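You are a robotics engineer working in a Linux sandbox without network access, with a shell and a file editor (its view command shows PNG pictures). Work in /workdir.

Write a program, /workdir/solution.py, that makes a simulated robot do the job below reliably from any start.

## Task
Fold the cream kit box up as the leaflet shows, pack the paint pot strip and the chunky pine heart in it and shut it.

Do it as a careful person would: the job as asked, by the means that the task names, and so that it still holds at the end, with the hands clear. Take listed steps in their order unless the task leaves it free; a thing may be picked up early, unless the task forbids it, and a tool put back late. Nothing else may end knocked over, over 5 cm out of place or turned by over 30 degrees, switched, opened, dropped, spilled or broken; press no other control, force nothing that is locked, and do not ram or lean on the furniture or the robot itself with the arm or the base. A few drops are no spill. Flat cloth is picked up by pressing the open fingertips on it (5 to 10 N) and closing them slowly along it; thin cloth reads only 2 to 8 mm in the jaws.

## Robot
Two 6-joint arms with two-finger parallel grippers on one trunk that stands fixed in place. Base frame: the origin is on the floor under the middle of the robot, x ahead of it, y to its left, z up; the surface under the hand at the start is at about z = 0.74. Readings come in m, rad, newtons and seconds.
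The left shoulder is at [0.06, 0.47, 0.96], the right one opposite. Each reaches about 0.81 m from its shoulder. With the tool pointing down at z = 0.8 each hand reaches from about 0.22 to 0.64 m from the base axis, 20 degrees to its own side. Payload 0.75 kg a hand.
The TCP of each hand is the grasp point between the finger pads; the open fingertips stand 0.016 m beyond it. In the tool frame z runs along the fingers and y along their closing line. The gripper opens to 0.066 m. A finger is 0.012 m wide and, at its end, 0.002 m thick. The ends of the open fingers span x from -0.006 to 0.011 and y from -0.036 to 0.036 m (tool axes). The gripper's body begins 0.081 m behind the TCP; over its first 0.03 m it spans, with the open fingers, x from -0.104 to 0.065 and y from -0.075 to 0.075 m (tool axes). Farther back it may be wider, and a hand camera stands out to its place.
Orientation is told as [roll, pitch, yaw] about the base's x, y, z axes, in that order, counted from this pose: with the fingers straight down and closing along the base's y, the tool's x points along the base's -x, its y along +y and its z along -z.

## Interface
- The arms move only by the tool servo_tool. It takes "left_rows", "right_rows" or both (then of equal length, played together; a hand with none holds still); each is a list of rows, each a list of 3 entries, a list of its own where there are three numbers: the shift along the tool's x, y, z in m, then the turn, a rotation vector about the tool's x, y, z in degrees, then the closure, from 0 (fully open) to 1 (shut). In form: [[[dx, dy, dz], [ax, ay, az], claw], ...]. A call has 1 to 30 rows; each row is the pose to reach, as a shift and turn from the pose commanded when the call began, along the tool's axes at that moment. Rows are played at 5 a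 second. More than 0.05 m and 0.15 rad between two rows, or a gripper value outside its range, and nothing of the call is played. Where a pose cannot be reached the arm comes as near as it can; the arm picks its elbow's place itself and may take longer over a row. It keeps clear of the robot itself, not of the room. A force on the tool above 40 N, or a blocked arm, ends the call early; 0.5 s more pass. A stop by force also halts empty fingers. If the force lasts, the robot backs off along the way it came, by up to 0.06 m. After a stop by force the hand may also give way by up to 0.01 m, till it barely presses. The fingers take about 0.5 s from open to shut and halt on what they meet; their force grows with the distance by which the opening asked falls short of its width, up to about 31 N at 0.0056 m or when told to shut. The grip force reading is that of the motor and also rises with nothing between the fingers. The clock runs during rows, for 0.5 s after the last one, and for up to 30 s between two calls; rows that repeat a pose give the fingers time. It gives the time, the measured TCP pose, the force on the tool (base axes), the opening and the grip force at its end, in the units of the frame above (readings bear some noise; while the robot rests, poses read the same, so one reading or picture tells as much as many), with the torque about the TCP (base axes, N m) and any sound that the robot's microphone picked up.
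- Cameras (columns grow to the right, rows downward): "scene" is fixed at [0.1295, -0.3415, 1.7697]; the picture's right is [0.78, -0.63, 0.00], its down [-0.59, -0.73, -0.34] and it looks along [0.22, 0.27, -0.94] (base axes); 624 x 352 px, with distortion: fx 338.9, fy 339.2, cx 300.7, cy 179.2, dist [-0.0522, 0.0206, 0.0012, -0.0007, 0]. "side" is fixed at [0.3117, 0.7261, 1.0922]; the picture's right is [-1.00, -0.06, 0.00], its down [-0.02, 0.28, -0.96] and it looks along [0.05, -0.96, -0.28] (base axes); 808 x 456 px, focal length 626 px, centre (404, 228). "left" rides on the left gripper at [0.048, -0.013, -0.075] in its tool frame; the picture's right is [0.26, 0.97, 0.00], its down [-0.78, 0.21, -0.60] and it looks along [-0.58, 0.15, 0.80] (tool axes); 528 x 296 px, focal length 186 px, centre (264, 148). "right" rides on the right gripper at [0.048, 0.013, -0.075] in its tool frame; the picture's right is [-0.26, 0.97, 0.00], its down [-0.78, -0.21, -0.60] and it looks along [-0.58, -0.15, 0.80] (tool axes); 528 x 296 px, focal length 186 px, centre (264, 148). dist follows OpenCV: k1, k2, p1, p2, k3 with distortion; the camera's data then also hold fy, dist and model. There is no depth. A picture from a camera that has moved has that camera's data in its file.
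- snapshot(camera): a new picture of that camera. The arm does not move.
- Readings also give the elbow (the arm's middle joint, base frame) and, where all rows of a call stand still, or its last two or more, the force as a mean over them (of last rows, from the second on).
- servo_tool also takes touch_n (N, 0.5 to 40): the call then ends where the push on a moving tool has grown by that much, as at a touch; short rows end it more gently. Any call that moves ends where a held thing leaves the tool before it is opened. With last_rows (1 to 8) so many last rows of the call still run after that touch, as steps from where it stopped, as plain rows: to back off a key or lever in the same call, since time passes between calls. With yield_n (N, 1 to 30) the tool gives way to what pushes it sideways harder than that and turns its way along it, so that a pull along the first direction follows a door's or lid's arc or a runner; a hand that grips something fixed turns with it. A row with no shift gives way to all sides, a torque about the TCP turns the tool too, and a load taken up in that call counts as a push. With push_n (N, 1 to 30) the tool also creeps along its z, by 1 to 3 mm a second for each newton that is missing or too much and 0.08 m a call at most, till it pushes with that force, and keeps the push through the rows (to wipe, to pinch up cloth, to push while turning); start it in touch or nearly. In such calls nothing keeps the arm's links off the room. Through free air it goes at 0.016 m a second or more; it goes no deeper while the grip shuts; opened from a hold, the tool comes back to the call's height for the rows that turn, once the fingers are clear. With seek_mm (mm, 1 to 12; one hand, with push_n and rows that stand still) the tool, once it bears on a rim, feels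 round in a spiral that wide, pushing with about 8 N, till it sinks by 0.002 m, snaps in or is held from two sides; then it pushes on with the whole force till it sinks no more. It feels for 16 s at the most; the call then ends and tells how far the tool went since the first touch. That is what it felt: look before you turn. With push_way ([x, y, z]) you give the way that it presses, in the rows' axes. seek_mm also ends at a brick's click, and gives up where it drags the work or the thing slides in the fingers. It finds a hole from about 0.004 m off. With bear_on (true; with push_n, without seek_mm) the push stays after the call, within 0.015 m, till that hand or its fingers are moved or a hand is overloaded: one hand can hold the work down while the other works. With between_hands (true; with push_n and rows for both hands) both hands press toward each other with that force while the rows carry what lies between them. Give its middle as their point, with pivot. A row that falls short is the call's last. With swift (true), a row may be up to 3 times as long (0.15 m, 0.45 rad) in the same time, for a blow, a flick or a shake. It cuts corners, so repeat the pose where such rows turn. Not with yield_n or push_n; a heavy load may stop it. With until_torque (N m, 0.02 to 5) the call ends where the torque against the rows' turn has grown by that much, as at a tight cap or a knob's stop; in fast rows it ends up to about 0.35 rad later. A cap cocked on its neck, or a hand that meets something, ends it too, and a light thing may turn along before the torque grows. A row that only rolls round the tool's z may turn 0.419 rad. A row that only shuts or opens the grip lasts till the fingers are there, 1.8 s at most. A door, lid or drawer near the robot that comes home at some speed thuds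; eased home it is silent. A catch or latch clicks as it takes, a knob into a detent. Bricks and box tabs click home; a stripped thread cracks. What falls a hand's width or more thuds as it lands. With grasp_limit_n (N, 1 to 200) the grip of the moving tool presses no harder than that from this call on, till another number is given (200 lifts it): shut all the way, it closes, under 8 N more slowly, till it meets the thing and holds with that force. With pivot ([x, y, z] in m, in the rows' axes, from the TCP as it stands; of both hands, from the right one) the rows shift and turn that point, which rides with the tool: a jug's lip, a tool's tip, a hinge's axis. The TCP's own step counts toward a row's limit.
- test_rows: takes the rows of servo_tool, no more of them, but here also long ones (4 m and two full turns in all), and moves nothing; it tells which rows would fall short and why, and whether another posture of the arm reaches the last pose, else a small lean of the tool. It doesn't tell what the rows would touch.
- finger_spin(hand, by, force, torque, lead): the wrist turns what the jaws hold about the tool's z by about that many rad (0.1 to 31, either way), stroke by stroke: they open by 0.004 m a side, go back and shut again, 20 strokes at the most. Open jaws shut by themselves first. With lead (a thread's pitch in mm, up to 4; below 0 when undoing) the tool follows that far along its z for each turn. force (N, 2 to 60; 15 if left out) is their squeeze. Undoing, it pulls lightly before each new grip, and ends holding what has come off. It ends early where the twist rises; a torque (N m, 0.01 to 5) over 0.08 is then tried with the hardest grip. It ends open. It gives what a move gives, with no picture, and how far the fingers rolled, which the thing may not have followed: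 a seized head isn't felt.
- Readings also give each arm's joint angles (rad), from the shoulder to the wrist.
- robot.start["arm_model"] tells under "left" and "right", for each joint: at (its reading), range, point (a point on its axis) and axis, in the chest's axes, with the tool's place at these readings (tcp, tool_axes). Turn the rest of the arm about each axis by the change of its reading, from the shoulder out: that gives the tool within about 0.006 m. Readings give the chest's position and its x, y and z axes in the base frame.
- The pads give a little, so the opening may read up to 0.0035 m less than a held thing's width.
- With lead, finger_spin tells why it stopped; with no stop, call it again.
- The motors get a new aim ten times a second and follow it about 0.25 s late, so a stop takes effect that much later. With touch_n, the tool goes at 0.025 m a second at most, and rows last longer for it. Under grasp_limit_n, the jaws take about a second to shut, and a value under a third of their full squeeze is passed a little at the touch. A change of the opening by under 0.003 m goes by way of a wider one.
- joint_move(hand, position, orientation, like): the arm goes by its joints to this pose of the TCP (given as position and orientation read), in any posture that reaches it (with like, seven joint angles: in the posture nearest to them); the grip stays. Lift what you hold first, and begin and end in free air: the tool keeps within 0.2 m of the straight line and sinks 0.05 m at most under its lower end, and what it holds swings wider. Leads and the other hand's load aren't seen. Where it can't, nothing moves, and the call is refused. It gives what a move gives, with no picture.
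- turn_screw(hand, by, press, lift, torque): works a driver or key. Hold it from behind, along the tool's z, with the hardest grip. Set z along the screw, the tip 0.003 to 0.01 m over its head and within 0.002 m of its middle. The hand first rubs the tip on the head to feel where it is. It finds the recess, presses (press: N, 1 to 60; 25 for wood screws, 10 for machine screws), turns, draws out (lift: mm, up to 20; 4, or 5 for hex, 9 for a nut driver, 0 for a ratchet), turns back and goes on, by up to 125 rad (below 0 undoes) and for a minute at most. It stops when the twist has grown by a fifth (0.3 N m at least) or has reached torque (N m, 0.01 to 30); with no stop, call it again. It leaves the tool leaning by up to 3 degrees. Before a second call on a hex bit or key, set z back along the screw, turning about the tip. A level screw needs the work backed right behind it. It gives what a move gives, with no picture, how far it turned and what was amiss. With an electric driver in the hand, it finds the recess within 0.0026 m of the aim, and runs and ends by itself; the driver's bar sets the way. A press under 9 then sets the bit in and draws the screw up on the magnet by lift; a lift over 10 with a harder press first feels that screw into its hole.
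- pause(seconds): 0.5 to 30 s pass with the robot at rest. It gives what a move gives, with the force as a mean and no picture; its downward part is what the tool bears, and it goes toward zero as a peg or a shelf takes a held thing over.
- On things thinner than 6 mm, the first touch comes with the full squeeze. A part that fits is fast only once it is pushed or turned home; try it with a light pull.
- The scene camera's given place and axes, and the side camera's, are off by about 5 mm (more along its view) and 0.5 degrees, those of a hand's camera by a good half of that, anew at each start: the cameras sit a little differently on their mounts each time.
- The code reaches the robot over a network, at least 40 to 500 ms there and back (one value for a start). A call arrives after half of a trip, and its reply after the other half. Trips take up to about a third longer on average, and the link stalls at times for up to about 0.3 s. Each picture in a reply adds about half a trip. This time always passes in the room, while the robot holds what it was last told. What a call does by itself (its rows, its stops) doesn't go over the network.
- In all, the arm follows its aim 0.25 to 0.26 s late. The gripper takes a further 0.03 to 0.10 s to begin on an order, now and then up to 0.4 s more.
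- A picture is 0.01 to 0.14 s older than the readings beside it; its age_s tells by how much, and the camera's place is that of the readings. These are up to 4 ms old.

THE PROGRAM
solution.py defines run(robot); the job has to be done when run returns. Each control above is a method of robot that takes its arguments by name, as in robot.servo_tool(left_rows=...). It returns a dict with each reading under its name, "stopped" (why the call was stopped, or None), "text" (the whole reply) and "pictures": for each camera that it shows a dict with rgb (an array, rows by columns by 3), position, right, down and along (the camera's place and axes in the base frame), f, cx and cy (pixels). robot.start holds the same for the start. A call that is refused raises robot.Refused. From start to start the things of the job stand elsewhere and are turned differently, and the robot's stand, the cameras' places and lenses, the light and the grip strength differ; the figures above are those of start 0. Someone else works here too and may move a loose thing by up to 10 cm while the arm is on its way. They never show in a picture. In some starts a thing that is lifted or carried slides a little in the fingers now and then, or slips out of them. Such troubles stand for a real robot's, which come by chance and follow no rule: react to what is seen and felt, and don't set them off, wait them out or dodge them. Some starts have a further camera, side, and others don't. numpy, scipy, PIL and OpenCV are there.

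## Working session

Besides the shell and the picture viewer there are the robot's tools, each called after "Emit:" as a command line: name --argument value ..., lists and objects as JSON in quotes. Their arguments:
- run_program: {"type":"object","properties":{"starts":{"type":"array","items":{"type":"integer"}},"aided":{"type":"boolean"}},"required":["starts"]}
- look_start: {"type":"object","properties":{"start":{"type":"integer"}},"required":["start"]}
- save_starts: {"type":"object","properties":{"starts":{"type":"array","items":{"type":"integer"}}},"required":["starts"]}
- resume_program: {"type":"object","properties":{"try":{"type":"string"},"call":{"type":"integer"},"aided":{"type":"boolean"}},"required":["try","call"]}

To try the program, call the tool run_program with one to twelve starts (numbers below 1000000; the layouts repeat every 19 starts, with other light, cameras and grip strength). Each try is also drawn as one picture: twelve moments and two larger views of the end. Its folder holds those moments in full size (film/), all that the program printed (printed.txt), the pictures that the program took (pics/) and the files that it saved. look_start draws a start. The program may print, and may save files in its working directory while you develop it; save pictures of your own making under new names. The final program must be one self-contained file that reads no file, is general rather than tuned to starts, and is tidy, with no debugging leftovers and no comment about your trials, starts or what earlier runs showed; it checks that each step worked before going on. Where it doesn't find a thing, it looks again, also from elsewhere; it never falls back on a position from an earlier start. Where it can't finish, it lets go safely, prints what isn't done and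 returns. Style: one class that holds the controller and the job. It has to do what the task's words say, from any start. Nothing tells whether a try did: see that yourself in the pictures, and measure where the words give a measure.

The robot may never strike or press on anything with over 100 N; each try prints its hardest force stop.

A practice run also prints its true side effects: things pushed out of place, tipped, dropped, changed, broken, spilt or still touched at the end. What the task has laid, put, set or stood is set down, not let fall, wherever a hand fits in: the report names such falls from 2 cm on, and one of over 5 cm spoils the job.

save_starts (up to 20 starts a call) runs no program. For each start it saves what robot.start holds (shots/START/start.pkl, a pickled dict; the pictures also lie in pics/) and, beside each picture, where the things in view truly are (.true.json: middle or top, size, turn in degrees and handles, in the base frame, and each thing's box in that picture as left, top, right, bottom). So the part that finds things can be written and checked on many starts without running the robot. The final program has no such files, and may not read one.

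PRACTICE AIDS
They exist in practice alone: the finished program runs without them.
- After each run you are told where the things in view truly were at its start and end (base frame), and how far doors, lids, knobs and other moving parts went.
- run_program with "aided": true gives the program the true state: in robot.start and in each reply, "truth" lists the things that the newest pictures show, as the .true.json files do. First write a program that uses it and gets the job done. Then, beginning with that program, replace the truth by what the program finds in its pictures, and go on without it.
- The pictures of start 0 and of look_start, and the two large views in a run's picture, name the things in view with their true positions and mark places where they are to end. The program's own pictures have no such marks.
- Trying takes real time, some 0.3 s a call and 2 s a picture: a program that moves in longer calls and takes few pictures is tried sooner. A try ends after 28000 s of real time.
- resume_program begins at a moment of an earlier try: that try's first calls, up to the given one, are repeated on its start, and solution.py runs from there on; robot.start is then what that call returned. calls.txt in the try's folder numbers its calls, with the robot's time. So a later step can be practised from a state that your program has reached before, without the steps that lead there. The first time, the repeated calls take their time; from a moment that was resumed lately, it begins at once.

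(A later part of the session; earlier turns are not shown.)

Emit:
run_program --starts '[300,301,302,303,304,305,306,307,308,309,310,311]'

```text
start 300: the program ran to its end; ended at 1222 s after 641 calls; force stops 0; side effects: none; picture: runs/106_start300/film.png
truly, at the start (base frame, m): cream kit box middle [0.281, -0.241, 0.741], turned -171.0 degrees; paint pot strip middle [0.313, 0.148, 0.752], turned 0.0 degrees; cream kit box inside top [0.282, -0.242, 0.742], turned -171.0 degrees; chunky pine heart middle [0.329, 0.07, 0.75], turned -41.0 degrees; cream kit box inner wall middle [0.256, -0.078, 0.741], turned to -0.0 degrees (shut 90.0, open 0.0); cream kit box wall top middle [0.26, -0.107, 0.741], turned to -0.0 degrees (shut 90.0, open 0.0); cream kit box front wall middle [0.265, -0.135, 0.741], turned to -0.0 degrees (shut 90.0, open 0.0); cream kit box left front ear middle [0.366, -0.119, 0.741], turned to -0.0 degrees (shut 90.0, open 0.0); cream kit box left side middle [0.383, -0.225, 0.741], turned to -0.0 degrees (shut 90.0, open 0.0); cream kit box right side middle [0.18, -0.257, 0.741], turned to -0.0 degrees (shut 90.0, open 0.0); cream kit box back wall middle [0.298, -0.347, 0.741], turned to -0.0 degrees (shut 90.0, open 0.0); cream kit box left back ear middle [0.399, -0.33, 0.741], turned to 0.0 degrees (shut 90.0, open 0.0); cream kit box right back ear middle [0.197, -0.362, 0.741], turned to 0.0 degrees (shut 90.0, open 0.0); kit box leaflet middle [0.62, -0.227, 0.873], turned -89.0 degrees; cream kit box lid middle [0.314, -0.448, 0.741], turned to 0.0 degrees (shut 90.0, open 0.0); cream kit box left lid wing middle [0.406, -0.437, 0.741], turned to 0.0 degrees (shut 90.0, open 0.0)
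truly, at the end (base frame, m): cream kit box middle [0.343, -0.026, 0.741], turned 179.0 degrees; paint pot strip middle [0.337, -0.055, 0.754], turned 0.0 degrees; cream kit box inside top [0.343, -0.028, 0.742], turned 179.0 degrees; chunky pine heart middle [0.348, -0.006, 0.752], turned 134.0 degrees; blue sock middle [0.549, 0.34, 0.744], its own corners (two of the hem, then the upper outer ends) [[0.408, 0.377, 0.745], [0.541, 0.274, 0.745], [0.701, 0.347, 0.746], [0.674, 0.397, 0.747]], the middle of its top edge [0.521, 0.345, 0.741], 100% lying open; cream kit box back wall middle [0.342, -0.108, 0.768], turned to 87.7 degrees (shut 90.0, open 0.0); blue sock middle [0.549, 0.245, 0.744], its own corners (two of the hem, then the upper outer ends) [[0.408, 0.282, 0.745], [0.541, 0.179, 0.745], [0.701, 0.252, 0.746], [0.674, 0.302, 0.747]], the middle of its top edge [0.521, 0.25, 0.741], 100% lying open; cream kit box left back ear middle [0.389, -0.105, 0.768], turned to 89.5 degrees (shut 90.0, open 0.0); cream kit box wall top middle [0.345, 0.052, 0.794], turned to 93.0 degrees (shut 90.0, open 0.0); kit box leaflet middle [0.62, -0.227, 0.873], turned -89.0 degrees; cream kit box front wall middle [0.345, 0.055, 0.768], turned to 89.5 degrees (shut 90.0, open 0.0); cream kit box inner wall middle [0.345, 0.048, 0.768], turned to 86.2 degrees (shut 90.0, open 0.0); cream kit box lid flap middle [0.345, 0.044, 0.768], turned to 86.2 degrees (shut 90.0, open 0.0); cream kit box left front ear middle [0.392, 0.051, 0.768], turned to 89.6 degrees (shut 90.0, open 0.0); cream kit box lid middle [0.343, -0.033, 0.792], turned to 93.6 degrees (shut 90.0, open 0.0); cream kit box right lid wing middle [0.271, -0.028, 0.771], turned to 90.4 degrees (shut 90.0, open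 0.0)
truly, parts that move: cream kit box inner wall turns from 90 (shut) to 0 (open) degrees: -0 at the start, -0.2 to 144.1 on the way, 86.2 at the end; cream kit box wall top turns from 90 (shut) to 0 (open) degrees: -0 at the start, -0.9 to 95.7 on the way, 93 at the end; cream kit box front wall turns from 90 (shut) to 0 (open) degrees: -0 at the start, -2.1 to 90.5 on the way, 89.5 at the end; cream kit box left front ear turns from 90 (shut) to 0 (open) degrees: -0 at the start, -21.9 to 160.8 on the way, 89.6 at the end; cream kit box left side turns from 90 (shut) to 0 (open) degrees: -0 at the start, -0 to 148 on the way, 89.6 at the end; cream kit box right side turns from 90 (shut) to 0 (open) degrees: -0 at the start, -0 to 150.7 on the way, 89.6 at the end; cream kit box back wall turns from 90 (shut) to 0 (open) degrees: -0 at the start, -3.8 to 87.7 on the way, 87.7 at the end; cream kit box left back ear turns from 90 (shut) to 0 (open) degrees: 0 at the start, -22.2 to 161.9 on the way, 89.5 at the end

start 301: the program ran to its end; ended at 1162 s after 642 calls; force stops 0; side effects: none; picture: runs/106_start301/film.png
truly, at the start (base frame, m): cream kit box middle [0.297, -0.129, 0.741], turned 171.0 degrees; paint pot strip middle [0.574, 0.194, 0.752], turned 130.0 degrees; cream kit box inside top [0.297, -0.131, 0.742], turned 171.0 degrees; chunky pine heart middle [0.32, 0.178, 0.75], turned -36.0 degrees; cream kit box left side middle [0.399, -0.145, 0.741], turned to -0.0 degrees (shut 90.0, open 0.0); cream kit box front wall middle [0.314, -0.024, 0.741], turned to -0.0 degrees (shut 90.0, open 0.0); cream kit box inner wall middle [0.323, 0.033, 0.741], turned to -0.0 degrees (shut 90.0, open 0.0); cream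 kit box back wall middle [0.281, -0.235, 0.741], turned to -0.0 degrees (shut 90.0, open 0.0); cream kit box left front ear middle [0.415, -0.039, 0.741], turned to -0.0 degrees (shut 90.0, open 0.0); cream kit box left back ear middle [0.382, -0.25, 0.741], turned to 0.0 degrees (shut 90.0, open 0.0); cream kit box right side middle [0.196, -0.114, 0.741], turned to -0.0 degrees (shut 90.0, open 0.0); cream kit box wall top middle [0.318, 0.005, 0.741], turned to -0.0 degrees (shut 90.0, open 0.0); cream kit box right front ear middle [0.213, -0.008, 0.741], turned to -0.0 degrees (shut 90.0, open 0.0); cream kit box right back ear middle [0.18, -0.219, 0.741], turned to 0.0 degrees (shut 90.0, open 0.0); cream kit box lid middle [0.265, -0.336, 0.741], turned to 0.0 degrees (shut 90.0, open 0.0); cream kit box left lid wing middle [0.356, -0.354, 0.741], turned to 0.0 degrees (shut 90.0, open 0.0)
truly, at the end (base frame, m): cream kit box middle [0.355, -0.021, 0.741], turned 177.0 degrees; paint pot strip middle [0.352, -0.05, 0.754], turned 178.0 degrees; cream kit box inside top [0.355, -0.022, 0.742], turned 177.0 degrees; chunky pine heart middle [0.348, 0.004, 0.752], turned -136.0 degrees; blue sock middle [0.549, 0.395, 0.744], its own corners (two of the hem, then the upper outer ends) [[0.408, 0.432, 0.745], [0.541, 0.329, 0.745], [0.701, 0.402, 0.746], [0.674, 0.452, 0.747]], the middle of its top edge [0.521, 0.4, 0.741], 100% lying open; blue sock middle [0.549, 0.49, 0.744], its own corners (two of the hem, then the upper outer ends) [[0.408, 0.527, 0.745], [0.541, 0.424, 0.745], [0.701, 0.497, 0.746], [0.674, 0.547, 0.747]], the middle of its top edge [0.521, 0.495, 0.741], 100% lying open; cream kit box back wall middle [0.351, -0.102, 0.768], turned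 to 87.7 degrees (shut 90.0, open 0.0); tea towel middle [0.557, -0.55, 0.761], its own corners [[0.67, -0.461, 0.754], [0.667, -0.547, 0.75], [0.461, -0.643, 0.741], [0.588, -0.509, 0.786]], 21% lying open; cream kit box left back ear middle [0.399, -0.101, 0.768], turned to 89.5 degrees (shut 90.0, open 0.0); cream kit box wall top middle [0.359, 0.057, 0.794], turned to 92.9 degrees (shut 90.0, open 0.0); cream kit box front wall middle [0.359, 0.06, 0.768], turned to 89.5 degrees (shut 90.0, open 0.0); cream kit box inner wall middle [0.359, 0.054, 0.768], turned to 86.3 degrees (shut 90.0, open 0.0); cream kit box lid flap middle [0.359, 0.05, 0.769], turned to 86.6 degrees (shut 90.0, open 0.0); cream kit box left front ear middle [0.406, 0.055, 0.768], turned to 89.6 degrees (shut 90.0, open 0.0); cream kit box lid middle [0.355, -0.027, 0.792], turned to 93.2 degrees (shut 90.0, open 0.0); cream kit box right lid wing middle [0.283, -0.02, 0.772], turned to 89.2 degrees (shut 90.0, open 0.0)
truly, parts that move: cream kit box left side turns from 90 (shut) to 0 (open) degrees: -0 at the start, -0 to 149.2 on the way, 89.6 at the end; cream kit box front wall turns from 90 (shut) to 0 (open) degrees: -0 at the start, -0.2 to 90.5 on the way, 89.5 at the end; cream kit box inner wall turns from 90 (shut) to 0 (open) degrees: -0 at the start, -0.1 to 146.2 on the way, 86.3 at the end; cream kit box back wall turns from 90 (shut) to 0 (open) degrees: -0 at the start, -4.3 to 88.8 on the way, 87.7 at the end; cream kit box left front ear turns from 90 (shut) to 0 (open) degrees: -0 at the start, -28.3 to 161 on the way, 89.6 at the end; cream kit box left back ear turns from 90 (shut) to 0 (open) degrees: 0 at the start, -28.3 to 163.9 on the way, 89.5 at the end;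 cream kit box right side turns from 90 (shut) to 0 (open) degrees: -0 at the start, -0 to 153.5 on the way, 89.6 at the end; cream kit box wall top turns from 90 (shut) to 0 (open) degrees: -0 at the start, -0.6 to 95.5 on the way, 92.9 at the end

start 302: the program ran to its end; ended at 1265 s after 612 calls; force stops 0; side effects: none; picture: runs/106_start302/film.png
truly, at the start (base frame, m): cream kit box middle [0.37, -0.332, 0.741], turned -166.0 degrees; paint pot strip middle [0.339, 0.101, 0.752], turned -161.0 degrees; cream kit box inside top [0.37, -0.334, 0.742], turned -166.0 degrees; chunky pine heart middle [0.369, 0.026, 0.75], turned 178.0 degrees; cream kit box inner wall middle [0.331, -0.172, 0.741], turned to -0.0 degrees (shut 90.0, open 0.0); cream kit box wall top middle [0.337, -0.2, 0.741], turned to -0.0 degrees (shut 90.0, open 0.0); cream kit box back wall middle [0.395, -0.436, 0.741], turned to -0.0 degrees (shut 90.0, open 0.0); cream kit box front wall middle [0.344, -0.228, 0.741], turned to -0.0 degrees (shut 90.0, open 0.0); cream kit box right front ear middle [0.245, -0.253, 0.741], turned to -0.0 degrees (shut 90.0, open 0.0); cream kit box right side middle [0.27, -0.357, 0.741], turned to -0.0 degrees (shut 90.0, open 0.0); cream kit box right back ear middle [0.295, -0.46, 0.741], turned to 0.0 degrees (shut 90.0, open 0.0); cream kit box left side middle [0.469, -0.308, 0.741], turned to -0.0 degrees (shut 90.0, open 0.0); cream kit box left back ear middle [0.494, -0.411, 0.741], turned to 0.0 degrees (shut 90.0, open 0.0); cream kit box left front ear middle [0.444, -0.204, 0.741], turned to -0.0 degrees (shut 90.0, open 0.0); cream kit box lid middle [0.419, -0.536, 0.741], turned to 0.0 degrees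 (shut 90.0, open 0.0); cream kit box right lid wing middle [0.33, -0.561, 0.741], turned to 0.0 degrees (shut 90.0, open 0.0)
truly, at the end (base frame, m): cream kit box middle [0.354, -0.02, 0.741], turned -179.0 degrees; cream kit box inside top [0.354, -0.021, 0.742], turned -179.0 degrees; cream kit box right back ear middle [0.307, -0.098, 0.768], turned to 89.5 degrees (shut 90.0, open 0.0); cream kit box back wall middle [0.355, -0.102, 0.768], turned to 87.7 degrees (shut 90.0, open 0.0); cream kit box left back ear middle [0.402, -0.097, 0.768], turned to 89.5 degrees (shut 90.0, open 0.0); cream kit box wall top middle [0.353, 0.058, 0.794], turned to 92.8 degrees (shut 90.0, open 0.0); blue sock middle [0.599, 0.29, 0.744], its own corners (two of the hem, then the upper outer ends) [[0.458, 0.327, 0.745], [0.591, 0.224, 0.745], [0.751, 0.297, 0.746], [0.724, 0.347, 0.747]], the middle of its top edge [0.571, 0.295, 0.741], 100% lying open; cream kit box front wall middle [0.353, 0.061, 0.768], turned to 89.5 degrees (shut 90.0, open 0.0); cream kit box right front ear middle [0.306, 0.057, 0.768], turned to 89.6 degrees (shut 90.0, open 0.0); cream kit box inner wall middle [0.353, 0.055, 0.768], turned to 86.4 degrees (shut 90.0, open 0.0); cream kit box lid flap middle [0.353, 0.051, 0.769], turned to 86.4 degrees (shut 90.0, open 0.0); cream kit box left front ear middle [0.4, 0.058, 0.768], turned to 89.6 degrees (shut 90.0, open 0.0); cream kit box lid middle [0.354, -0.026, 0.792], turned to 93.4 degrees (shut 90.0, open 0.0); cream kit box right lid wing middle [0.281, -0.024, 0.772], turned to 89.1 degrees (shut 90.0, open 0.0); kit box leaflet middle [0.681, -0.234, 0.873], turned -85.0 degrees; cream kit box right side middle [0.277, -0.021, 0.768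], turned to 89.6 degrees (shut 90.0, open 0.0)
truly, parts that move: cream kit box inner wall turns from 90 (shut) to 0 (open) degrees: -0 at the start, -0.1 to 147.9 on the way, 86.4 at the end; cream kit box wall top turns from 90 (shut) to 0 (open) degrees: -0 at the start, -0.9 to 95.6 on the way, 92.8 at the end; cream kit box back wall turns from 90 (shut) to 0 (open) degrees: -0 at the start, -3.1 to 87.7 on the way, 87.7 at the end; cream kit box front wall turns from 90 (shut) to 0 (open) degrees: -0 at the start, -2 to 90.6 on the way, 89.5 at the end; cream kit box right front ear turns from 90 (shut) to 0 (open) degrees: -0 at the start, -24.5 to 160.6 on the way, 89.6 at the end; cream kit box right side turns from 90 (shut) to 0 (open) degrees: -0 at the start, -0 to 146.3 on the way, 89.6 at the end; cream kit box right back ear turns from 90 (shut) to 0 (open) degrees: 0 at the start, -24.5 to 162.9 on the way, 89.5 at the end; cream kit box left side turns from 90 (shut) to 0 (open) degrees: -0 at the start, -0 to 148.4 on the way, 89.6 at the end

start 303: the program ran to its end; ended at 1120 s after 628 calls; force stops 0; side effects: none; picture: runs/106_start303/film.png
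truly, at the start (base frame, m): cream kit box middle [0.36, -0.172, 0.741], turned 164.0 degrees; paint pot strip middle [0.356, 0.31, 0.752], turned -130.0 degrees; cream kit box inside top [0.359, -0.173, 0.742], turned 164.0 degrees; chunky pine heart middle [0.413, 0.193, 0.75], turned -155.0 degrees; cream kit box front wall middle [0.388, -0.069, 0.741], turned to -0.0 degrees (shut 90.0, open 0.0); cream kit box right front ear middle [0.29, -0.042, 0.741], turned to -0.0 degrees (shut 90.0, open 0.0); cream kit box wall top middle [0.396, -0.041, 0.741], turned to -0.0 degrees (shut 90.0, open 0.0); cream kit box right side middle [0.261, -0.145, 0.741], turned to -0.0 degrees (shut 90.0, open 0.0); cream kit box inner wall middle [0.404, -0.013, 0.741], turned to -0.0 degrees (shut 90.0, open 0.0); cream kit box left front ear middle [0.487, -0.096, 0.741], turned to -0.0 degrees (shut 90.0, open 0.0); cream kit box left side middle [0.459, -0.2, 0.741], turned to -0.0 degrees (shut 90.0, open 0.0); cream kit box back wall middle [0.331, -0.275, 0.741], turned to -0.0 degrees (shut 90.0, open 0.0); cream kit box right back ear middle [0.233, -0.247, 0.741], turned to 0.0 degrees (shut 90.0, open 0.0); cream kit box left back ear middle [0.43, -0.302, 0.741], turned to 0.0 degrees (shut 90.0, open 0.0); kit box leaflet middle [0.651, -0.178, 0.873], turned -91.0 degrees; cream kit box lid middle [0.304, -0.374, 0.741], turned to 0.0 degrees (shut 90.0, open 0.0)
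truly, at the end (base frame, m): cream kit box middle [0.359, -0.029, 0.741], turned 177.0 degrees; paint pot strip middle [0.355, -0.056, 0.754], turned 175.0 degrees; cream kit box inside top [0.359, -0.03, 0.742], turned 177.0 degrees; chunky pine heart middle [0.35, -0.01, 0.752], turned -136.0 degrees; cream kit box back wall middle [0.355, -0.11, 0.768], turned to 87.7 degrees (shut 90.0, open 0.0); cream kit box left back ear middle [0.403, -0.109, 0.768], turned to 89.5 degrees (shut 90.0, open 0.0); blue sock middle [0.599, 0.44, 0.744], its own corners (two of the hem, then the upper outer ends) [[0.458, 0.477, 0.745], [0.591, 0.374, 0.745], [0.751, 0.447, 0.746], [0.724, 0.497, 0.747]], the middle of its top edge [0.571, 0.445, 0.741], 100% lying open; blue sock middle [0.599, 0.345, 0.744], its own corners (two of the hem, then the upper outer ends) [[0.458, 0.382, 0.745], [0.591, 0.279, 0.745], [0.751, 0.352, 0.746], [0.724, 0.402, 0.747]], the middle of its top edge [0.571, 0.35, 0.741], 100% lying open; cream kit box wall top middle [0.363, 0.049, 0.794], turned to 92.0 degrees (shut 90.0, open 0.0); cream kit box right front ear middle [0.316, 0.051, 0.768], turned to 89.6 degrees (shut 90.0, open 0.0); cream kit box front wall middle [0.363, 0.052, 0.768], turned to 89.5 degrees (shut 90.0, open 0.0); cream kit box inner wall middle [0.363, 0.046, 0.768], turned to 87.2 degrees (shut 90.0, open 0.0); cream kit box lid flap middle [0.363, 0.042, 0.769], turned to 86.4 degrees (shut 90.0, open 0.0); cream kit box lid middle [0.359, -0.035, 0.792], turned to 93.4 degrees (shut 90.0, open 0.0); tea towel middle [0.607, -0.6, 0.761], its own corners [[0.72, -0.511, 0.754], [0.717, -0.597, 0.75], [0.511, -0.693, 0.741], [0.638, -0.559, 0.786]], 21% lying open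; cream kit box left front ear middle [0.41, 0.047, 0.768], turned to 89.6 degrees (shut 90.0, open 0.0)
truly, parts that move: cream kit box front wall turns from 90 (shut) to 0 (open) degrees: -0 at the start, -0.2 to 90.5 on the way, 89.5 at the end; cream kit box right front ear turns from 90 (shut) to 0 (open) degrees: -0 at the start, -40.7 to 162.1 on the way, 89.6 at the end; cream kit box wall top turns from 90 (shut) to 0 (open) degrees: -0 at the start, -0.7 to 94.8 on the way, 92 at the end; cream kit box right side turns from 90 (shut) to 0 (open) degrees: -0 at the start, -0 to 151.2 on the way, 89.6 at the end; cream kit box inner wall turns from 90 (shut) to 0 (open) degrees: -0 at the start, -0.1 to 144.3 on the way, 87.2 at the end; cream kit box left front ear turns from 90 (shut) to 0 (open) degrees: -0 at the start, -27.1 to 160.9 on the way, 89.6 at the end; cream kit box left side turns from 90 (shut) to 0 (open) degrees: -0 at the start, -0 to 149.2 on the way, 89.6 at the end; cream kit box back wall turns from 90 (shut) to 0 (open) degrees: -0 at the start, -2.2 to 87.7 on the way, 87.7 at the end

start 304: the program ran to its end; ended at 1227 s after 706 calls; force stops 0; side effects: none; picture: runs/106_start304/film.png
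truly, at the start (base frame, m): cream kit box middle [0.438, -0.236, 0.741], turned 143.0 degrees; paint pot strip middle [0.532, 0.143, 0.752], turned 20.0 degrees; cream kit box inside top [0.437, -0.237, 0.742], turned 143.0 degrees; chunky pine heart middle [0.381, 0.161, 0.75], turned -122.0 degrees; cream kit box right side middle [0.356, -0.174, 0.741], turned to -0.0 degrees (shut 90.0, open 0.0); cream kit box right back ear middle [0.292, -0.259, 0.741], turned to 0.0 degrees (shut 90.0, open 0.0); cream kit box right front ear middle [0.421, -0.089, 0.741], turned to -0.0 degrees (shut 90.0, open 0.0); cream kit box back wall middle [0.374, -0.321, 0.741], turned to -0.0 degrees (shut 90.0, open 0.0); cream kit box right lid wing middle [0.236, -0.35, 0.741], turned to 0.0 degrees (shut 90.0, open 0.0); cream kit box front wall middle [0.503, -0.151, 0.741], turned to -0.0 degrees (shut 90.0, open 0.0); cream kit box inner wall middle [0.538, -0.105, 0.741], turned to -0.0 degrees (shut 90.0, open 0.0); cream kit box wall top middle [0.52, -0.128, 0.741], turned to -0.0 degrees (shut 90.0, open 0.0); cream kit box lid middle [0.312, -0.403, 0.741], turned to 0.0 degrees (shut 90.0, open 0.0)
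truly, at the end (base frame, m): cream kit box middle [0.342, -0.014, 0.741], turned 179.0 degrees; paint pot strip middle [0.34, -0.043, 0.754], turned -1.0 degrees; cream kit box inside top [0.342, -0.016, 0.742], turned 179.0 degrees; chunky pine heart middle [0.336, 0.009, 0.752], turned -137.0 degrees; cream kit box back wall middle [0.341, -0.096, 0.768], turned to 87.7 degrees (shut 90.0, open 0.0); cream kit box right back ear middle [0.293, -0.091, 0.768], turned to 89.5 degrees (shut 90.0, open 0.0); cream kit box left back ear middle [0.389, -0.093, 0.768], turned to 89.5 degrees (shut 90.0, open 0.0); cream kit box wall top middle [0.344, 0.064, 0.794], turned to 92.3 degrees (shut 90.0, open 0.0); cream kit box right front ear middle [0.297, 0.065, 0.768], turned to 89.6 degrees (shut 90.0, open 0.0); cream kit box front wall middle [0.344, 0.066, 0.768], turned to 89.5 degrees (shut 90.0, open 0.0); cream kit box inner wall middle [0.344, 0.06, 0.768], turned to 86.9 degrees (shut 90.0, open 0.0); cream kit box lid flap middle [0.344, 0.056, 0.769], turned to 86.5 degrees (shut 90.0, open 0.0); cream kit box left front ear middle [0.391, 0.063, 0.768], turned to 89.6 degrees (shut 90.0, open 0.0); cream kit box lid middle [0.342, -0.021, 0.792], turned to 93.3 degrees (shut 90.0, open 0.0); cream kit box right lid wing middle [0.269, -0.016, 0.772], turned to 88.1 degrees (shut 90.0, open 0.0); blue sock middle [0.649, 0.39, 0.744], its own corners (two of the hem, then the upper outer ends) [[0.508, 0.427, 0.745], [0.641, 0.324, 0.745], [0.801, 0.397, 0.746], [0.774, 0.447, 0.747]], the middle of its top edge [0.621, 0.395, 0.741], 100% lying open
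truly, parts that move: cream kit box right side turns from 90 (shut) to 0 (open) degrees: -0 at the start, -0 to 148.3 on the way, 89.6 at the end; cream kit box right back ear turns from 90 (shut) to 0 (open) degrees: 0 at the start, -27.9 to 161.6 on the way, 89.5 at the end; cream kit box right front ear turns from 90 (shut) to 0 (open) degrees: -0 at the start, -27.9 to 160.3 on the way, 89.6 at the end; cream kit box back wall turns from 90 (shut) to 0 (open) degrees: -0 at the start, -4.8 to 87.7 on the way, 87.7 at the end; cream kit box right lid wing turns from 90 (shut) to 0 (open) degrees: 0 at the start, 0 to 153.9 on the way, 88.1 at the end; cream kit box front wall turns from 90 (shut) to 0 (open) degrees: -0 at the start, -0.3 to 90.6 on the way, 89.5 at the end; cream kit box inner wall turns from 90 (shut) to 0 (open) degrees: -0 at the start, -0.1 to 142.9 on the way, 86.9 at the end; cream kit box wall top turns from 90 (shut) to 0 (open) degrees: -0 at the start, -0.9 to 94.9 on the way, 92.3 at the end

start 305: the program ran to its end; ended at 1414 s after 708 calls; force stops 0; side effects: none; picture: runs/106_start305/film.png
truly, at the start (base frame, m): cream kit box middle [0.461, -0.173, 0.741], turned 147.0 degrees; paint pot strip middle [0.435, 0.224, 0.752], turned -66.0 degrees; cream kit box inside top [0.46, -0.175, 0.742], turned 147.0 degrees; chunky pine heart middle [0.452, 0.081, 0.75], turned -28.0 degrees; cream kit box right front ear middle [0.433, -0.028, 0.741], turned to -0.0 degrees (shut 90.0, open 0.0); cream kit box right back ear middle [0.318, -0.207, 0.741], turned to 0.0 degrees (shut 90.0, open 0.0); cream kit box right side middle [0.375, -0.118, 0.741], turned to -0.0 degrees (shut 90.0, open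 0.0); cream kit box right lid wing middle [0.268, -0.302, 0.741], turned to 0.0 degrees (shut 90.0, open 0.0); cream kit box back wall middle [0.403, -0.263, 0.741], turned to -0.0 degrees (shut 90.0, open 0.0); cream kit box inner wall middle [0.551, -0.035, 0.741], turned to -0.0 degrees (shut 90.0, open 0.0); cream kit box wall top middle [0.535, -0.059, 0.741], turned to -0.0 degrees (shut 90.0, open 0.0); cream kit box front wall middle [0.519, -0.083, 0.741], turned to -0.0 degrees (shut 90.0, open 0.0); cream kit box lid middle [0.348, -0.35, 0.741], turned to 0.0 degrees (shut 90.0, open 0.0); cream kit box left back ear middle [0.49, -0.318, 0.741], turned to 0.0 degrees (shut 90.0, open 0.0); cream kit box left side middle [0.547, -0.229, 0.741], turned to -0.0 degrees (shut 90.0, open 0.0); cream kit box lid flap middle [0.295, -0.432, 0.741], turned to 0.0 degrees (shut 90.0, open 0.0)
truly, at the end (base frame, m): cream kit box middle [0.337, -0.02, 0.741], turned 179.0 degrees; paint pot strip middle [0.335, -0.05, 0.754], turned 179.0 degrees; cream kit box inside top [0.337, -0.021, 0.742], turned 179.0 degrees; chunky pine heart middle [0.329, 0.004, 0.752], turned -135.0 degrees; cream kit box back wall middle [0.335, -0.102, 0.768], turned to 87.8 degrees (shut 90.0, open 0.0); cream kit box right back ear middle [0.288, -0.097, 0.768], turned to 89.5 degrees (shut 90.0, open 0.0); cream kit box left back ear middle [0.383, -0.099, 0.768], turned to 89.5 degrees (shut 90.0, open 0.0); cream kit box wall top middle [0.339, 0.058, 0.794], turned to 92.9 degrees (shut 90.0, open 0.0); cream kit box right front ear middle [0.292, 0.059, 0.768], turned to 89.6 degrees (shut 90.0, open 0.0); cream kit box front wall middle [0.339, 0.061, 0.768], turned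 to 89.5 degrees (shut 90.0, open 0.0); cream kit box inner wall middle [0.339, 0.055, 0.768], turned to 86.3 degrees (shut 90.0, open 0.0); cream kit box lid flap middle [0.339, 0.051, 0.768], turned to 86.0 degrees (shut 90.0, open 0.0); cream kit box left front ear middle [0.386, 0.057, 0.768], turned to 89.6 degrees (shut 90.0, open 0.0); cream kit box lid middle [0.337, -0.026, 0.792], turned to 93.8 degrees (shut 90.0, open 0.0); blue sock middle [0.649, 0.39, 0.744], its own corners (two of the hem, then the upper outer ends) [[0.508, 0.427, 0.745], [0.641, 0.324, 0.745], [0.801, 0.397, 0.746], [0.774, 0.447, 0.747]], the middle of its top edge [0.621, 0.395, 0.741], 100% lying open; cream kit box right lid wing middle [0.265, -0.022, 0.771], turned to 91.3 degrees (shut 90.0, open 0.0)
truly, parts that move: cream kit box right front ear turns from 90 (shut) to 0 (open) degrees: -0 at the start, -33.6 to 162.8 on the way, 89.6 at the end; cream kit box right back ear turns from 90 (shut) to 0 (open) degrees: 0 at the start, -33.5 to 162.8 on the way, 89.5 at the end; cream kit box right side turns from 90 (shut) to 0 (open) degrees: -0 at the start, -0 to 149.6 on the way, 89.6 at the end; cream kit box right lid wing turns from 90 (shut) to 0 (open) degrees: 0 at the start, -1.2 to 157.1 on the way, 91.3 at the end; cream kit box back wall turns from 90 (shut) to 0 (open) degrees: -0 at the start, -3.7 to 87.8 on the way, 87.8 at the end; cream kit box inner wall turns from 90 (shut) to 0 (open) degrees: -0 at the start, -0.2 to 141.5 on the way, 86.3 at the end; cream kit box wall top turns from 90 (shut) to 0 (open) degrees: -0 at the start, -0 to 95.4 on the way, 92.9 at the end; cream kit box front wall turns from 90 (shut) to 0 (open) degrees: -0 at the start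, -2.1 to 90.5 on the way, 89.5 at the end

start 306: the program ran to its end; ended at 1228 s after 613 calls; force stops 0; side effects: none; picture: runs/106_start306/film.png
truly, at the start (base frame, m): cream kit box middle [0.345, -0.096, 0.741], turned 169.0 degrees; paint pot strip middle [0.331, 0.303, 0.752], turned -65.0 degrees; cream kit box inside top [0.345, -0.098, 0.742], turned 169.0 degrees; chunky pine heart middle [0.503, 0.197, 0.75], turned -62.0 degrees; cream kit box back wall middle [0.324, -0.201, 0.741], turned to -0.0 degrees (shut 90.0, open 0.0); cream kit box right side middle [0.244, -0.076, 0.741], turned to -0.0 degrees (shut 90.0, open 0.0); cream kit box left side middle [0.446, -0.116, 0.741], turned to -0.0 degrees (shut 90.0, open 0.0); cream kit box inner wall middle [0.377, 0.065, 0.741], turned to -0.0 degrees (shut 90.0, open 0.0); cream kit box right back ear middle [0.224, -0.181, 0.741], turned to 0.0 degrees (shut 90.0, open 0.0); cream kit box front wall middle [0.366, 0.009, 0.741], turned to -0.0 degrees (shut 90.0, open 0.0); cream kit box left back ear middle [0.425, -0.221, 0.741], turned to 0.0 degrees (shut 90.0, open 0.0); cream kit box wall top middle [0.372, 0.037, 0.741], turned to -0.0 degrees (shut 90.0, open 0.0); cream kit box right front ear middle [0.265, 0.028, 0.741], turned to -0.0 degrees (shut 90.0, open 0.0); cream kit box left front ear middle [0.466, -0.011, 0.741], turned to -0.0 degrees (shut 90.0, open 0.0); cream kit box lid middle [0.305, -0.302, 0.741], turned to 0.0 degrees (shut 90.0, open 0.0); cream kit box right lid wing middle [0.213, -0.287, 0.741], turned to 0.0 degrees (shut 90.0, open 0.0)
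truly, at the end (base frame, m): cream kit box middle [0.346, -0.026, 0.741], turned 178.0 degrees; paint pot strip middle [0.343, -0.054, 0.754], turned 178.0 degrees; cream kit box inside top [0.346, -0.027, 0.742], turned 178.0 degrees; chunky pine heart middle [0.353, -0.001, 0.752], turned 132.0 degrees; cream kit box back wall middle [0.343, -0.107, 0.768], turned to 87.7 degrees (shut 90.0, open 0.0); cream kit box right back ear middle [0.296, -0.102, 0.767], turned to 89.5 degrees (shut 90.0, open 0.0); cream kit box left back ear middle [0.391, -0.105, 0.768], turned to 89.5 degrees (shut 90.0, open 0.0); tea towel middle [0.607, -0.5, 0.761], its own corners [[0.72, -0.411, 0.754], [0.717, -0.497, 0.75], [0.511, -0.593, 0.741], [0.638, -0.459, 0.786]], 21% lying open; blue sock middle [0.599, 0.445, 0.744], its own corners (two of the hem, then the upper outer ends) [[0.458, 0.482, 0.745], [0.591, 0.379, 0.745], [0.751, 0.452, 0.746], [0.724, 0.502, 0.747]], the middle of its top edge [0.571, 0.45, 0.741], 100% lying open; cream kit box wall top middle [0.349, 0.052, 0.794], turned to 92.9 degrees (shut 90.0, open 0.0); cream kit box right front ear middle [0.302, 0.054, 0.767], turned to 89.6 degrees (shut 90.0, open 0.0); cream kit box front wall middle [0.349, 0.055, 0.768], turned to 89.5 degrees (shut 90.0, open 0.0); blue sock middle [0.599, 0.54, 0.744], its own corners (two of the hem, then the upper outer ends) [[0.458, 0.577, 0.745], [0.591, 0.474, 0.745], [0.751, 0.547, 0.746], [0.724, 0.597, 0.747]], the middle of its top edge [0.571, 0.545, 0.741], 100% lying open; cream kit box inner wall middle [0.348, 0.049, 0.768], turned to 86.3 degrees (shut 90.0, open 0.0); cream kit box lid flap middle [0.348, 0.045, 0.767], turned to 85.9 degrees (shut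 90.0, open 0.0); cream kit box lid middle [0.346, -0.032, 0.791], turned to 93.9 degrees (shut 90.0, open 0.0)
truly, parts that move: cream kit box back wall turns from 90 (shut) to 0 (open) degrees: -0 at the start, -5 to 90.2 on the way, 87.7 at the end; cream kit box right side turns from 90 (shut) to 0 (open) degrees: -0 at the start, -0 to 152.1 on the way, 90.2 at the end; cream kit box left side turns from 90 (shut) to 0 (open) degrees: -0 at the start, -0 to 151 on the way, 89.7 at the end; cream kit box inner wall turns from 90 (shut) to 0 (open) degrees: -0 at the start, -0.1 to 144.4 on the way, 86.3 at the end; cream kit box right back ear turns from 90 (shut) to 0 (open) degrees: 0 at the start, -43.8 to 162.8 on the way, 89.5 at the end; cream kit box front wall turns from 90 (shut) to 0 (open) degrees: -0 at the start, -2 to 90.5 on the way, 89.5 at the end; cream kit box left back ear turns from 90 (shut) to 0 (open) degrees: 0 at the start, -39.4 to 164.1 on the way, 89.5 at the end; cream kit box wall top turns from 90 (shut) to 0 (open) degrees: -0 at the start, -0.6 to 95.7 on the way, 92.9 at the end

start 307: the program ran to its end; ended at 1265 s after 685 calls; force stops 0; side effects: none; picture: runs/106_start307/film.png
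truly, at the start (base frame, m): cream kit box middle [0.311, -0.225, 0.741], turned 156.0 degrees; paint pot strip middle [0.315, 0.099, 0.752], turned -149.0 degrees; cream kit box inside top [0.31, -0.227, 0.742], turned 156.0 degrees; chunky pine heart middle [0.576, -0.069, 0.75], turned -84.0 degrees; cream kit box inner wall middle [0.377, -0.075, 0.741], turned to -0.0 degrees (shut 90.0, open 0.0); cream kit box wall top middle [0.366, -0.101, 0.741], turned to -0.0 degrees (shut 90.0, open 0.0); cream kit box right front ear middle [0.26, -0.086, 0.741], turned to -0.0 degrees (shut 90.0, open 0.0); cream kit box left back ear middle [0.361, -0.364, 0.741], turned to 0.0 degrees (shut 90.0, open 0.0); cream kit box front wall middle [0.354, -0.127, 0.741], turned to -0.0 degrees (shut 90.0, open 0.0); kit box leaflet middle [0.643, -0.439, 0.873], turned -72.0 degrees; cream kit box left side middle [0.404, -0.267, 0.741], turned to -0.0 degrees (shut 90.0, open 0.0); cream kit box left lid wing middle [0.309, -0.458, 0.741], turned to 0.0 degrees (shut 90.0, open 0.0); cream kit box back wall middle [0.267, -0.323, 0.741], turned to -0.0 degrees (shut 90.0, open 0.0); cream kit box left front ear middle [0.448, -0.169, 0.741], turned to -0.0 degrees (shut 90.0, open 0.0); blue sock middle [0.549, 0.145, 0.744], its own corners (two of the hem, then the upper outer ends) [[0.408, 0.182, 0.745], [0.541, 0.079, 0.745], [0.701, 0.152, 0.746], [0.674, 0.202, 0.747]], the middle of its top edge [0.521, 0.15, 0.741], 100% lying open; cream kit box lid middle [0.226, -0.417, 0.741], turned to 0.0 degrees (shut 90.0, open 0.0)
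truly, at the end (base frame, m): cream kit box middle [0.346, -0.021, 0.741], turned 178.0 degrees; paint pot strip middle [0.338, -0.048, 0.754], turned 179.0 degrees; cream kit box inside top [0.346, -0.022, 0.742], turned 178.0 degrees; chunky pine heart middle [0.35, -0.001, 0.752], turned 133.0 degrees; cream kit box back wall middle [0.343, -0.102, 0.768], turned to 87.7 degrees (shut 90.0, open 0.0); cream kit box right back ear middle [0.295, -0.097, 0.768], turned to 89.5 degrees (shut 90.0, open 0.0); kit box leaflet middle [0.644, -0.44, 0.873], turned -73.0 degrees; cream kit box left back ear middle [0.391, -0.1, 0.768], turned to 89.5 degrees (shut 90.0, open 0.0); blue sock middle [0.549, 0.24, 0.744], its own corners (two of the hem, then the upper outer ends) [[0.409, 0.277, 0.744], [0.541, 0.174, 0.745], [0.701, 0.247, 0.745], [0.674, 0.297, 0.747]], the middle of its top edge [0.521, 0.245, 0.741], 100% lying open; cream kit box wall top middle [0.348, 0.057, 0.794], turned to 92.9 degrees (shut 90.0, open 0.0); cream kit box right front ear middle [0.301, 0.059, 0.768], turned to 89.6 degrees (shut 90.0, open 0.0); cream kit box front wall middle [0.348, 0.06, 0.768], turned to 89.5 degrees (shut 90.0, open 0.0); cream kit box inner wall middle [0.348, 0.054, 0.768], turned to 86.3 degrees (shut 90.0, open 0.0); cream kit box lid flap middle [0.348, 0.05, 0.768], turned to 86.3 degrees (shut 90.0, open 0.0); cream kit box left front ear middle [0.395, 0.056, 0.768], turned to 89.6 degrees (shut 90.0, open 0.0); cream kit box lid middle [0.345, -0.027, 0.792], turned to 93.5 degrees (shut 90.0, open 0.0)
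truly, parts that move: cream kit box inner wall turns from 90 (shut) to 0 (open) degrees: -0 at the start, -0.1 to 146.6 on the way, 86.3 at the end; cream kit box wall top turns from 90 (shut) to 0 (open) degrees: -0 at the start, -0.5 to 95.4 on the way, 92.9 at the end; cream kit box right front ear turns from 90 (shut) to 0 (open) degrees: -0 at the start, -28.4 to 160.5 on the way, 89.6 at the end; cream kit box left back ear turns from 90 (shut) to 0 (open) degrees: 0 at the start, -36.7 to 163.7 on the way, 89.5 at the end; cream kit box front wall turns from 90 (shut) to 0 (open) degrees: -0 at the start, -0.2 to 90.5 on the way, 89.5 at the end; cream kit box left side turns from 90 (shut) to 0 (open) degrees: -0 at the start, -0 to 150.3 on the way, 89.6 at the end; cream kit box left lid wing turns from 90 (shut) to 0 (open) degrees: 0 at the start, 0 to 156.4 on the way, 89.9 at the end; cream kit box back wall turns from 90 (shut) to 0 (open) degrees: -0 at the start, -2 to 87.7 on the way, 87.7 at the end

start 308: the program ran to its end; ended at 1169 s after 654 calls; force stops 0; side effects: none; picture: runs/106_start308/film.png
truly, at the start (base frame, m): cream kit box middle [0.368, -0.189, 0.741], turned 159.0 degrees; paint pot strip middle [0.448, 0.079, 0.752], turned -110.0 degrees; cream kit box inside top [0.367, -0.19, 0.742], turned 159.0 degrees; chunky pine heart middle [0.371, 0.137, 0.75], turned -1.0 degrees; cream kit box right front ear middle [0.311, -0.052, 0.741], turned to -0.0 degrees (shut 90.0, open 0.0); cream kit box inner wall middle [0.427, -0.035, 0.741], turned to -0.0 degrees (shut 90.0, open 0.0); cream kit box wall top middle [0.417, -0.062, 0.741], turned to -0.0 degrees (shut 90.0, open 0.0); cream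 kit box front wall middle [0.406, -0.089, 0.741], turned to -0.0 degrees (shut 90.0, open 0.0); cream kit box right side middle [0.272, -0.152, 0.741], turned to -0.0 degrees (shut 90.0, open 0.0); cream kit box right back ear middle [0.234, -0.252, 0.741], turned to 0.0 degrees (shut 90.0, open 0.0); cream kit box back wall middle [0.33, -0.289, 0.741], turned to -0.0 degrees (shut 90.0, open 0.0); cream kit box left front ear middle [0.502, -0.126, 0.741], turned to -0.0 degrees (shut 90.0, open 0.0); cream kit box left side middle [0.464, -0.226, 0.741], turned to -0.0 degrees (shut 90.0, open 0.0); cream kit box left back ear middle [0.426, -0.325, 0.741], turned to 0.0 degrees (shut 90.0, open 0.0); cream kit box right lid wing middle [0.205, -0.355, 0.741], turned to 0.0 degrees (shut 90.0, open 0.0); cream kit box lid middle [0.293, -0.385, 0.741], turned to 0.0 degrees (shut 90.0, open 0.0)
truly, at the end (base frame, m): cream kit box middle [0.34, -0.023, 0.741], turned 179.0 degrees; paint pot strip middle [0.335, -0.052, 0.754], turned 180.0 degrees; cream kit box inside top [0.34, -0.024, 0.742], turned 179.0 degrees; chunky pine heart middle [0.345, 0.0, 0.752], turned 46.0 degrees; cream kit box back wall middle [0.339, -0.104, 0.768], turned to 87.7 degrees (shut 90.0, open 0.0); cream kit box right back ear middle [0.291, -0.1, 0.767], turned to 89.5 degrees (shut 90.0, open 0.0); cream kit box left back ear middle [0.386, -0.101, 0.768], turned to 89.5 degrees (shut 90.0, open 0.0); cream kit box wall top middle [0.341, 0.055, 0.794], turned to 92.9 degrees (shut 90.0, open 0.0); blue sock middle [0.599, 0.34, 0.744], its own corners (two of the hem, then the upper outer ends) [[0.458, 0.378, 0.745], [0.591, 0.275, 0.745], [0.751, 0.347, 0.746], [0.724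, 0.398, 0.747]], the middle of its top edge [0.571, 0.345, 0.741], 100% lying open; cream kit box right front ear middle [0.294, 0.056, 0.767], turned to 89.6 degrees (shut 90.0, open 0.0); cream kit box front wall middle [0.341, 0.058, 0.768], turned to 89.5 degrees (shut 90.0, open 0.0); cream kit box inner wall middle [0.341, 0.052, 0.768], turned to 86.3 degrees (shut 90.0, open 0.0); cream kit box lid flap middle [0.341, 0.048, 0.768], turned to 86.1 degrees (shut 90.0, open 0.0); cream kit box lid middle [0.34, -0.029, 0.792], turned to 93.7 degrees (shut 90.0, open 0.0); cream kit box left front ear middle [0.388, 0.054, 0.768], turned to 89.6 degrees (shut 90.0, open 0.0); blue sock middle [0.599, 0.245, 0.744], its own corners (two of the hem, then the upper outer ends) [[0.458, 0.283, 0.745], [0.591, 0.18, 0.745], [0.751, 0.252, 0.746], [0.724, 0.303, 0.747]], the middle of its top edge [0.571, 0.25, 0.741], 100% lying open
truly, parts that move: cream kit box right front ear turns from 90 (shut) to 0 (open) degrees: -0 at the start, -46.4 to 161.3 on the way, 89.6 at the end; cream kit box inner wall turns from 90 (shut) to 0 (open) degrees: -0 at the start, -0.2 to 143.1 on the way, 86.3 at the end; cream kit box wall top turns from 90 (shut) to 0 (open) degrees: -0 at the start, -0.8 to 95.7 on the way, 92.9 at the end; cream kit box front wall turns from 90 (shut) to 0 (open) degrees: -0 at the start, -0.2 to 90.5 on the way, 89.5 at the end; cream kit box right side turns from 90 (shut) to 0 (open) degrees: -0 at the start, -0 to 152.7 on the way, 90.1 at the end; cream kit box right back ear turns from 90 (shut) to 0 (open) degrees: 0 at the start, -46.3 to 161.8 on the way, 89.5 at the end; cream kit box back wall turns from 90 (shut) to 0 (open) degrees: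 -0 at the start, -3.5 to 87.7 on the way, 87.7 at the end; cream kit box left front ear turns from 90 (shut) to 0 (open) degrees: -0 at the start, -45.3 to 160.3 on the way, 89.6 at the end

start 309: the program ran to its end; ended at 1161 s after 639 calls; force stops 0; side effects: none; picture: runs/106_start309/film.png
truly, at the start (base frame, m): cream kit box middle [0.429, -0.069, 0.741], turned 171.0 degrees; paint pot strip middle [0.433, 0.204, 0.752], turned -4.0 degrees; cream kit box inside top [0.428, -0.07, 0.742], turned 171.0 degrees; chunky pine heart middle [0.299, 0.145, 0.75], turned -172.0 degrees; cream kit box inner wall middle [0.454, 0.094, 0.741], turned to -0.0 degrees (shut 90.0, open 0.0); cream kit box right front ear middle [0.344, 0.053, 0.741], turned to -0.0 degrees (shut 90.0, open 0.0); cream kit box wall top middle [0.45, 0.066, 0.741], turned to -0.0 degrees (shut 90.0, open 0.0); cream kit box front wall middle [0.445, 0.037, 0.741], turned to -0.0 degrees (shut 90.0, open 0.0); cream kit box right side middle [0.327, -0.053, 0.741], turned to -0.0 degrees (shut 90.0, open 0.0); cream kit box right back ear middle [0.311, -0.158, 0.741], turned to 0.0 degrees (shut 90.0, open 0.0); cream kit box left front ear middle [0.546, 0.021, 0.741], turned to -0.0 degrees (shut 90.0, open 0.0); cream kit box back wall middle [0.412, -0.174, 0.741], turned to -0.0 degrees (shut 90.0, open 0.0); cream kit box right lid wing middle [0.304, -0.265, 0.741], turned to 0.0 degrees (shut 90.0, open 0.0); cream kit box lid middle [0.396, -0.276, 0.741], turned to 0.0 degrees (shut 90.0, open 0.0); cream kit box left side middle [0.53, -0.085, 0.741], turned to -0.0 degrees (shut 90.0, open 0.0); blue sock middle [0.649, 0.295, 0.744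], its own corners (two of the hem, then the upper outer ends) [[0.508, 0.333, 0.745], [0.641, 0.23, 0.745], [0.801, 0.302, 0.746], [0.774, 0.353, 0.747]], the middle of its top edge [0.621, 0.3, 0.741], 100% lying open
truly, at the end (base frame, m): cream kit box middle [0.344, -0.015, 0.741], turned 179.0 degrees; paint pot strip middle [0.34, -0.047, 0.754], turned 179.0 degrees; cream kit box inside top [0.344, -0.017, 0.742], turned 179.0 degrees; chunky pine heart middle [0.335, 0.003, 0.752], turned -135.0 degrees; cream kit box back wall middle [0.343, -0.097, 0.768], turned to 87.8 degrees (shut 90.0, open 0.0); cream kit box right back ear middle [0.295, -0.093, 0.767], turned to 89.5 degrees (shut 90.0, open 0.0); cream kit box left back ear middle [0.391, -0.094, 0.767], turned to 89.5 degrees (shut 90.0, open 0.0); cream kit box wall top middle [0.345, 0.063, 0.794], turned to 93.3 degrees (shut 90.0, open 0.0); cream kit box right front ear middle [0.298, 0.063, 0.767], turned to 89.6 degrees (shut 90.0, open 0.0); cream kit box front wall middle [0.345, 0.066, 0.768], turned to 89.5 degrees (shut 90.0, open 0.0); cream kit box inner wall middle [0.345, 0.059, 0.767], turned to 85.9 degrees (shut 90.0, open 0.0); cream kit box lid flap middle [0.345, 0.055, 0.767], turned to 85.6 degrees (shut 90.0, open 0.0); cream kit box left front ear middle [0.392, 0.062, 0.767], turned to 89.6 degrees (shut 90.0, open 0.0); cream kit box lid middle [0.344, -0.022, 0.791], turned to 94.2 degrees (shut 90.0, open 0.0); blue sock middle [0.649, 0.39, 0.744], its own corners (two of the hem, then the upper outer ends) [[0.508, 0.428, 0.745], [0.641, 0.325, 0.745], [0.801, 0.397, 0.746], [0.774, 0.448, 0.747]], the middle of its top edge [0.621, 0.395, 0.741], 100% lying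 open; cream kit box right lid wing middle [0.271, -0.018, 0.771], turned to 88.8 degrees (shut 90.0, open 0.0)
truly, parts that move: cream kit box inner wall turns from 90 (shut) to 0 (open) degrees: -0 at the start, -0.1 to 135.7 on the way, 85.9 at the end; cream kit box right front ear turns from 90 (shut) to 0 (open) degrees: -0 at the start, -45 to 162 on the way, 89.6 at the end; cream kit box wall top turns from 90 (shut) to 0 (open) degrees: -0 at the start, -0.6 to 95.9 on the way, 93.3 at the end; cream kit box front wall turns from 90 (shut) to 0 (open) degrees: -0 at the start, -0.3 to 90.6 on the way, 89.5 at the end; cream kit box right side turns from 90 (shut) to 0 (open) degrees: -0 at the start, -0 to 152.1 on the way, 89.9 at the end; cream kit box right back ear turns from 90 (shut) to 0 (open) degrees: 0 at the start, -45 to 161.2 on the way, 89.5 at the end; cream kit box left front ear turns from 90 (shut) to 0 (open) degrees: -0 at the start, -42 to 160.4 on the way, 89.6 at the end; cream kit box back wall turns from 90 (shut) to 0 (open) degrees: -0 at the start, -6.9 to 88.6 on the way, 87.8 at the end

start 310: the program ran to its end; ended at 1177 s after 649 calls; force stops 0; side effects: none; picture: runs/106_start310/film.png
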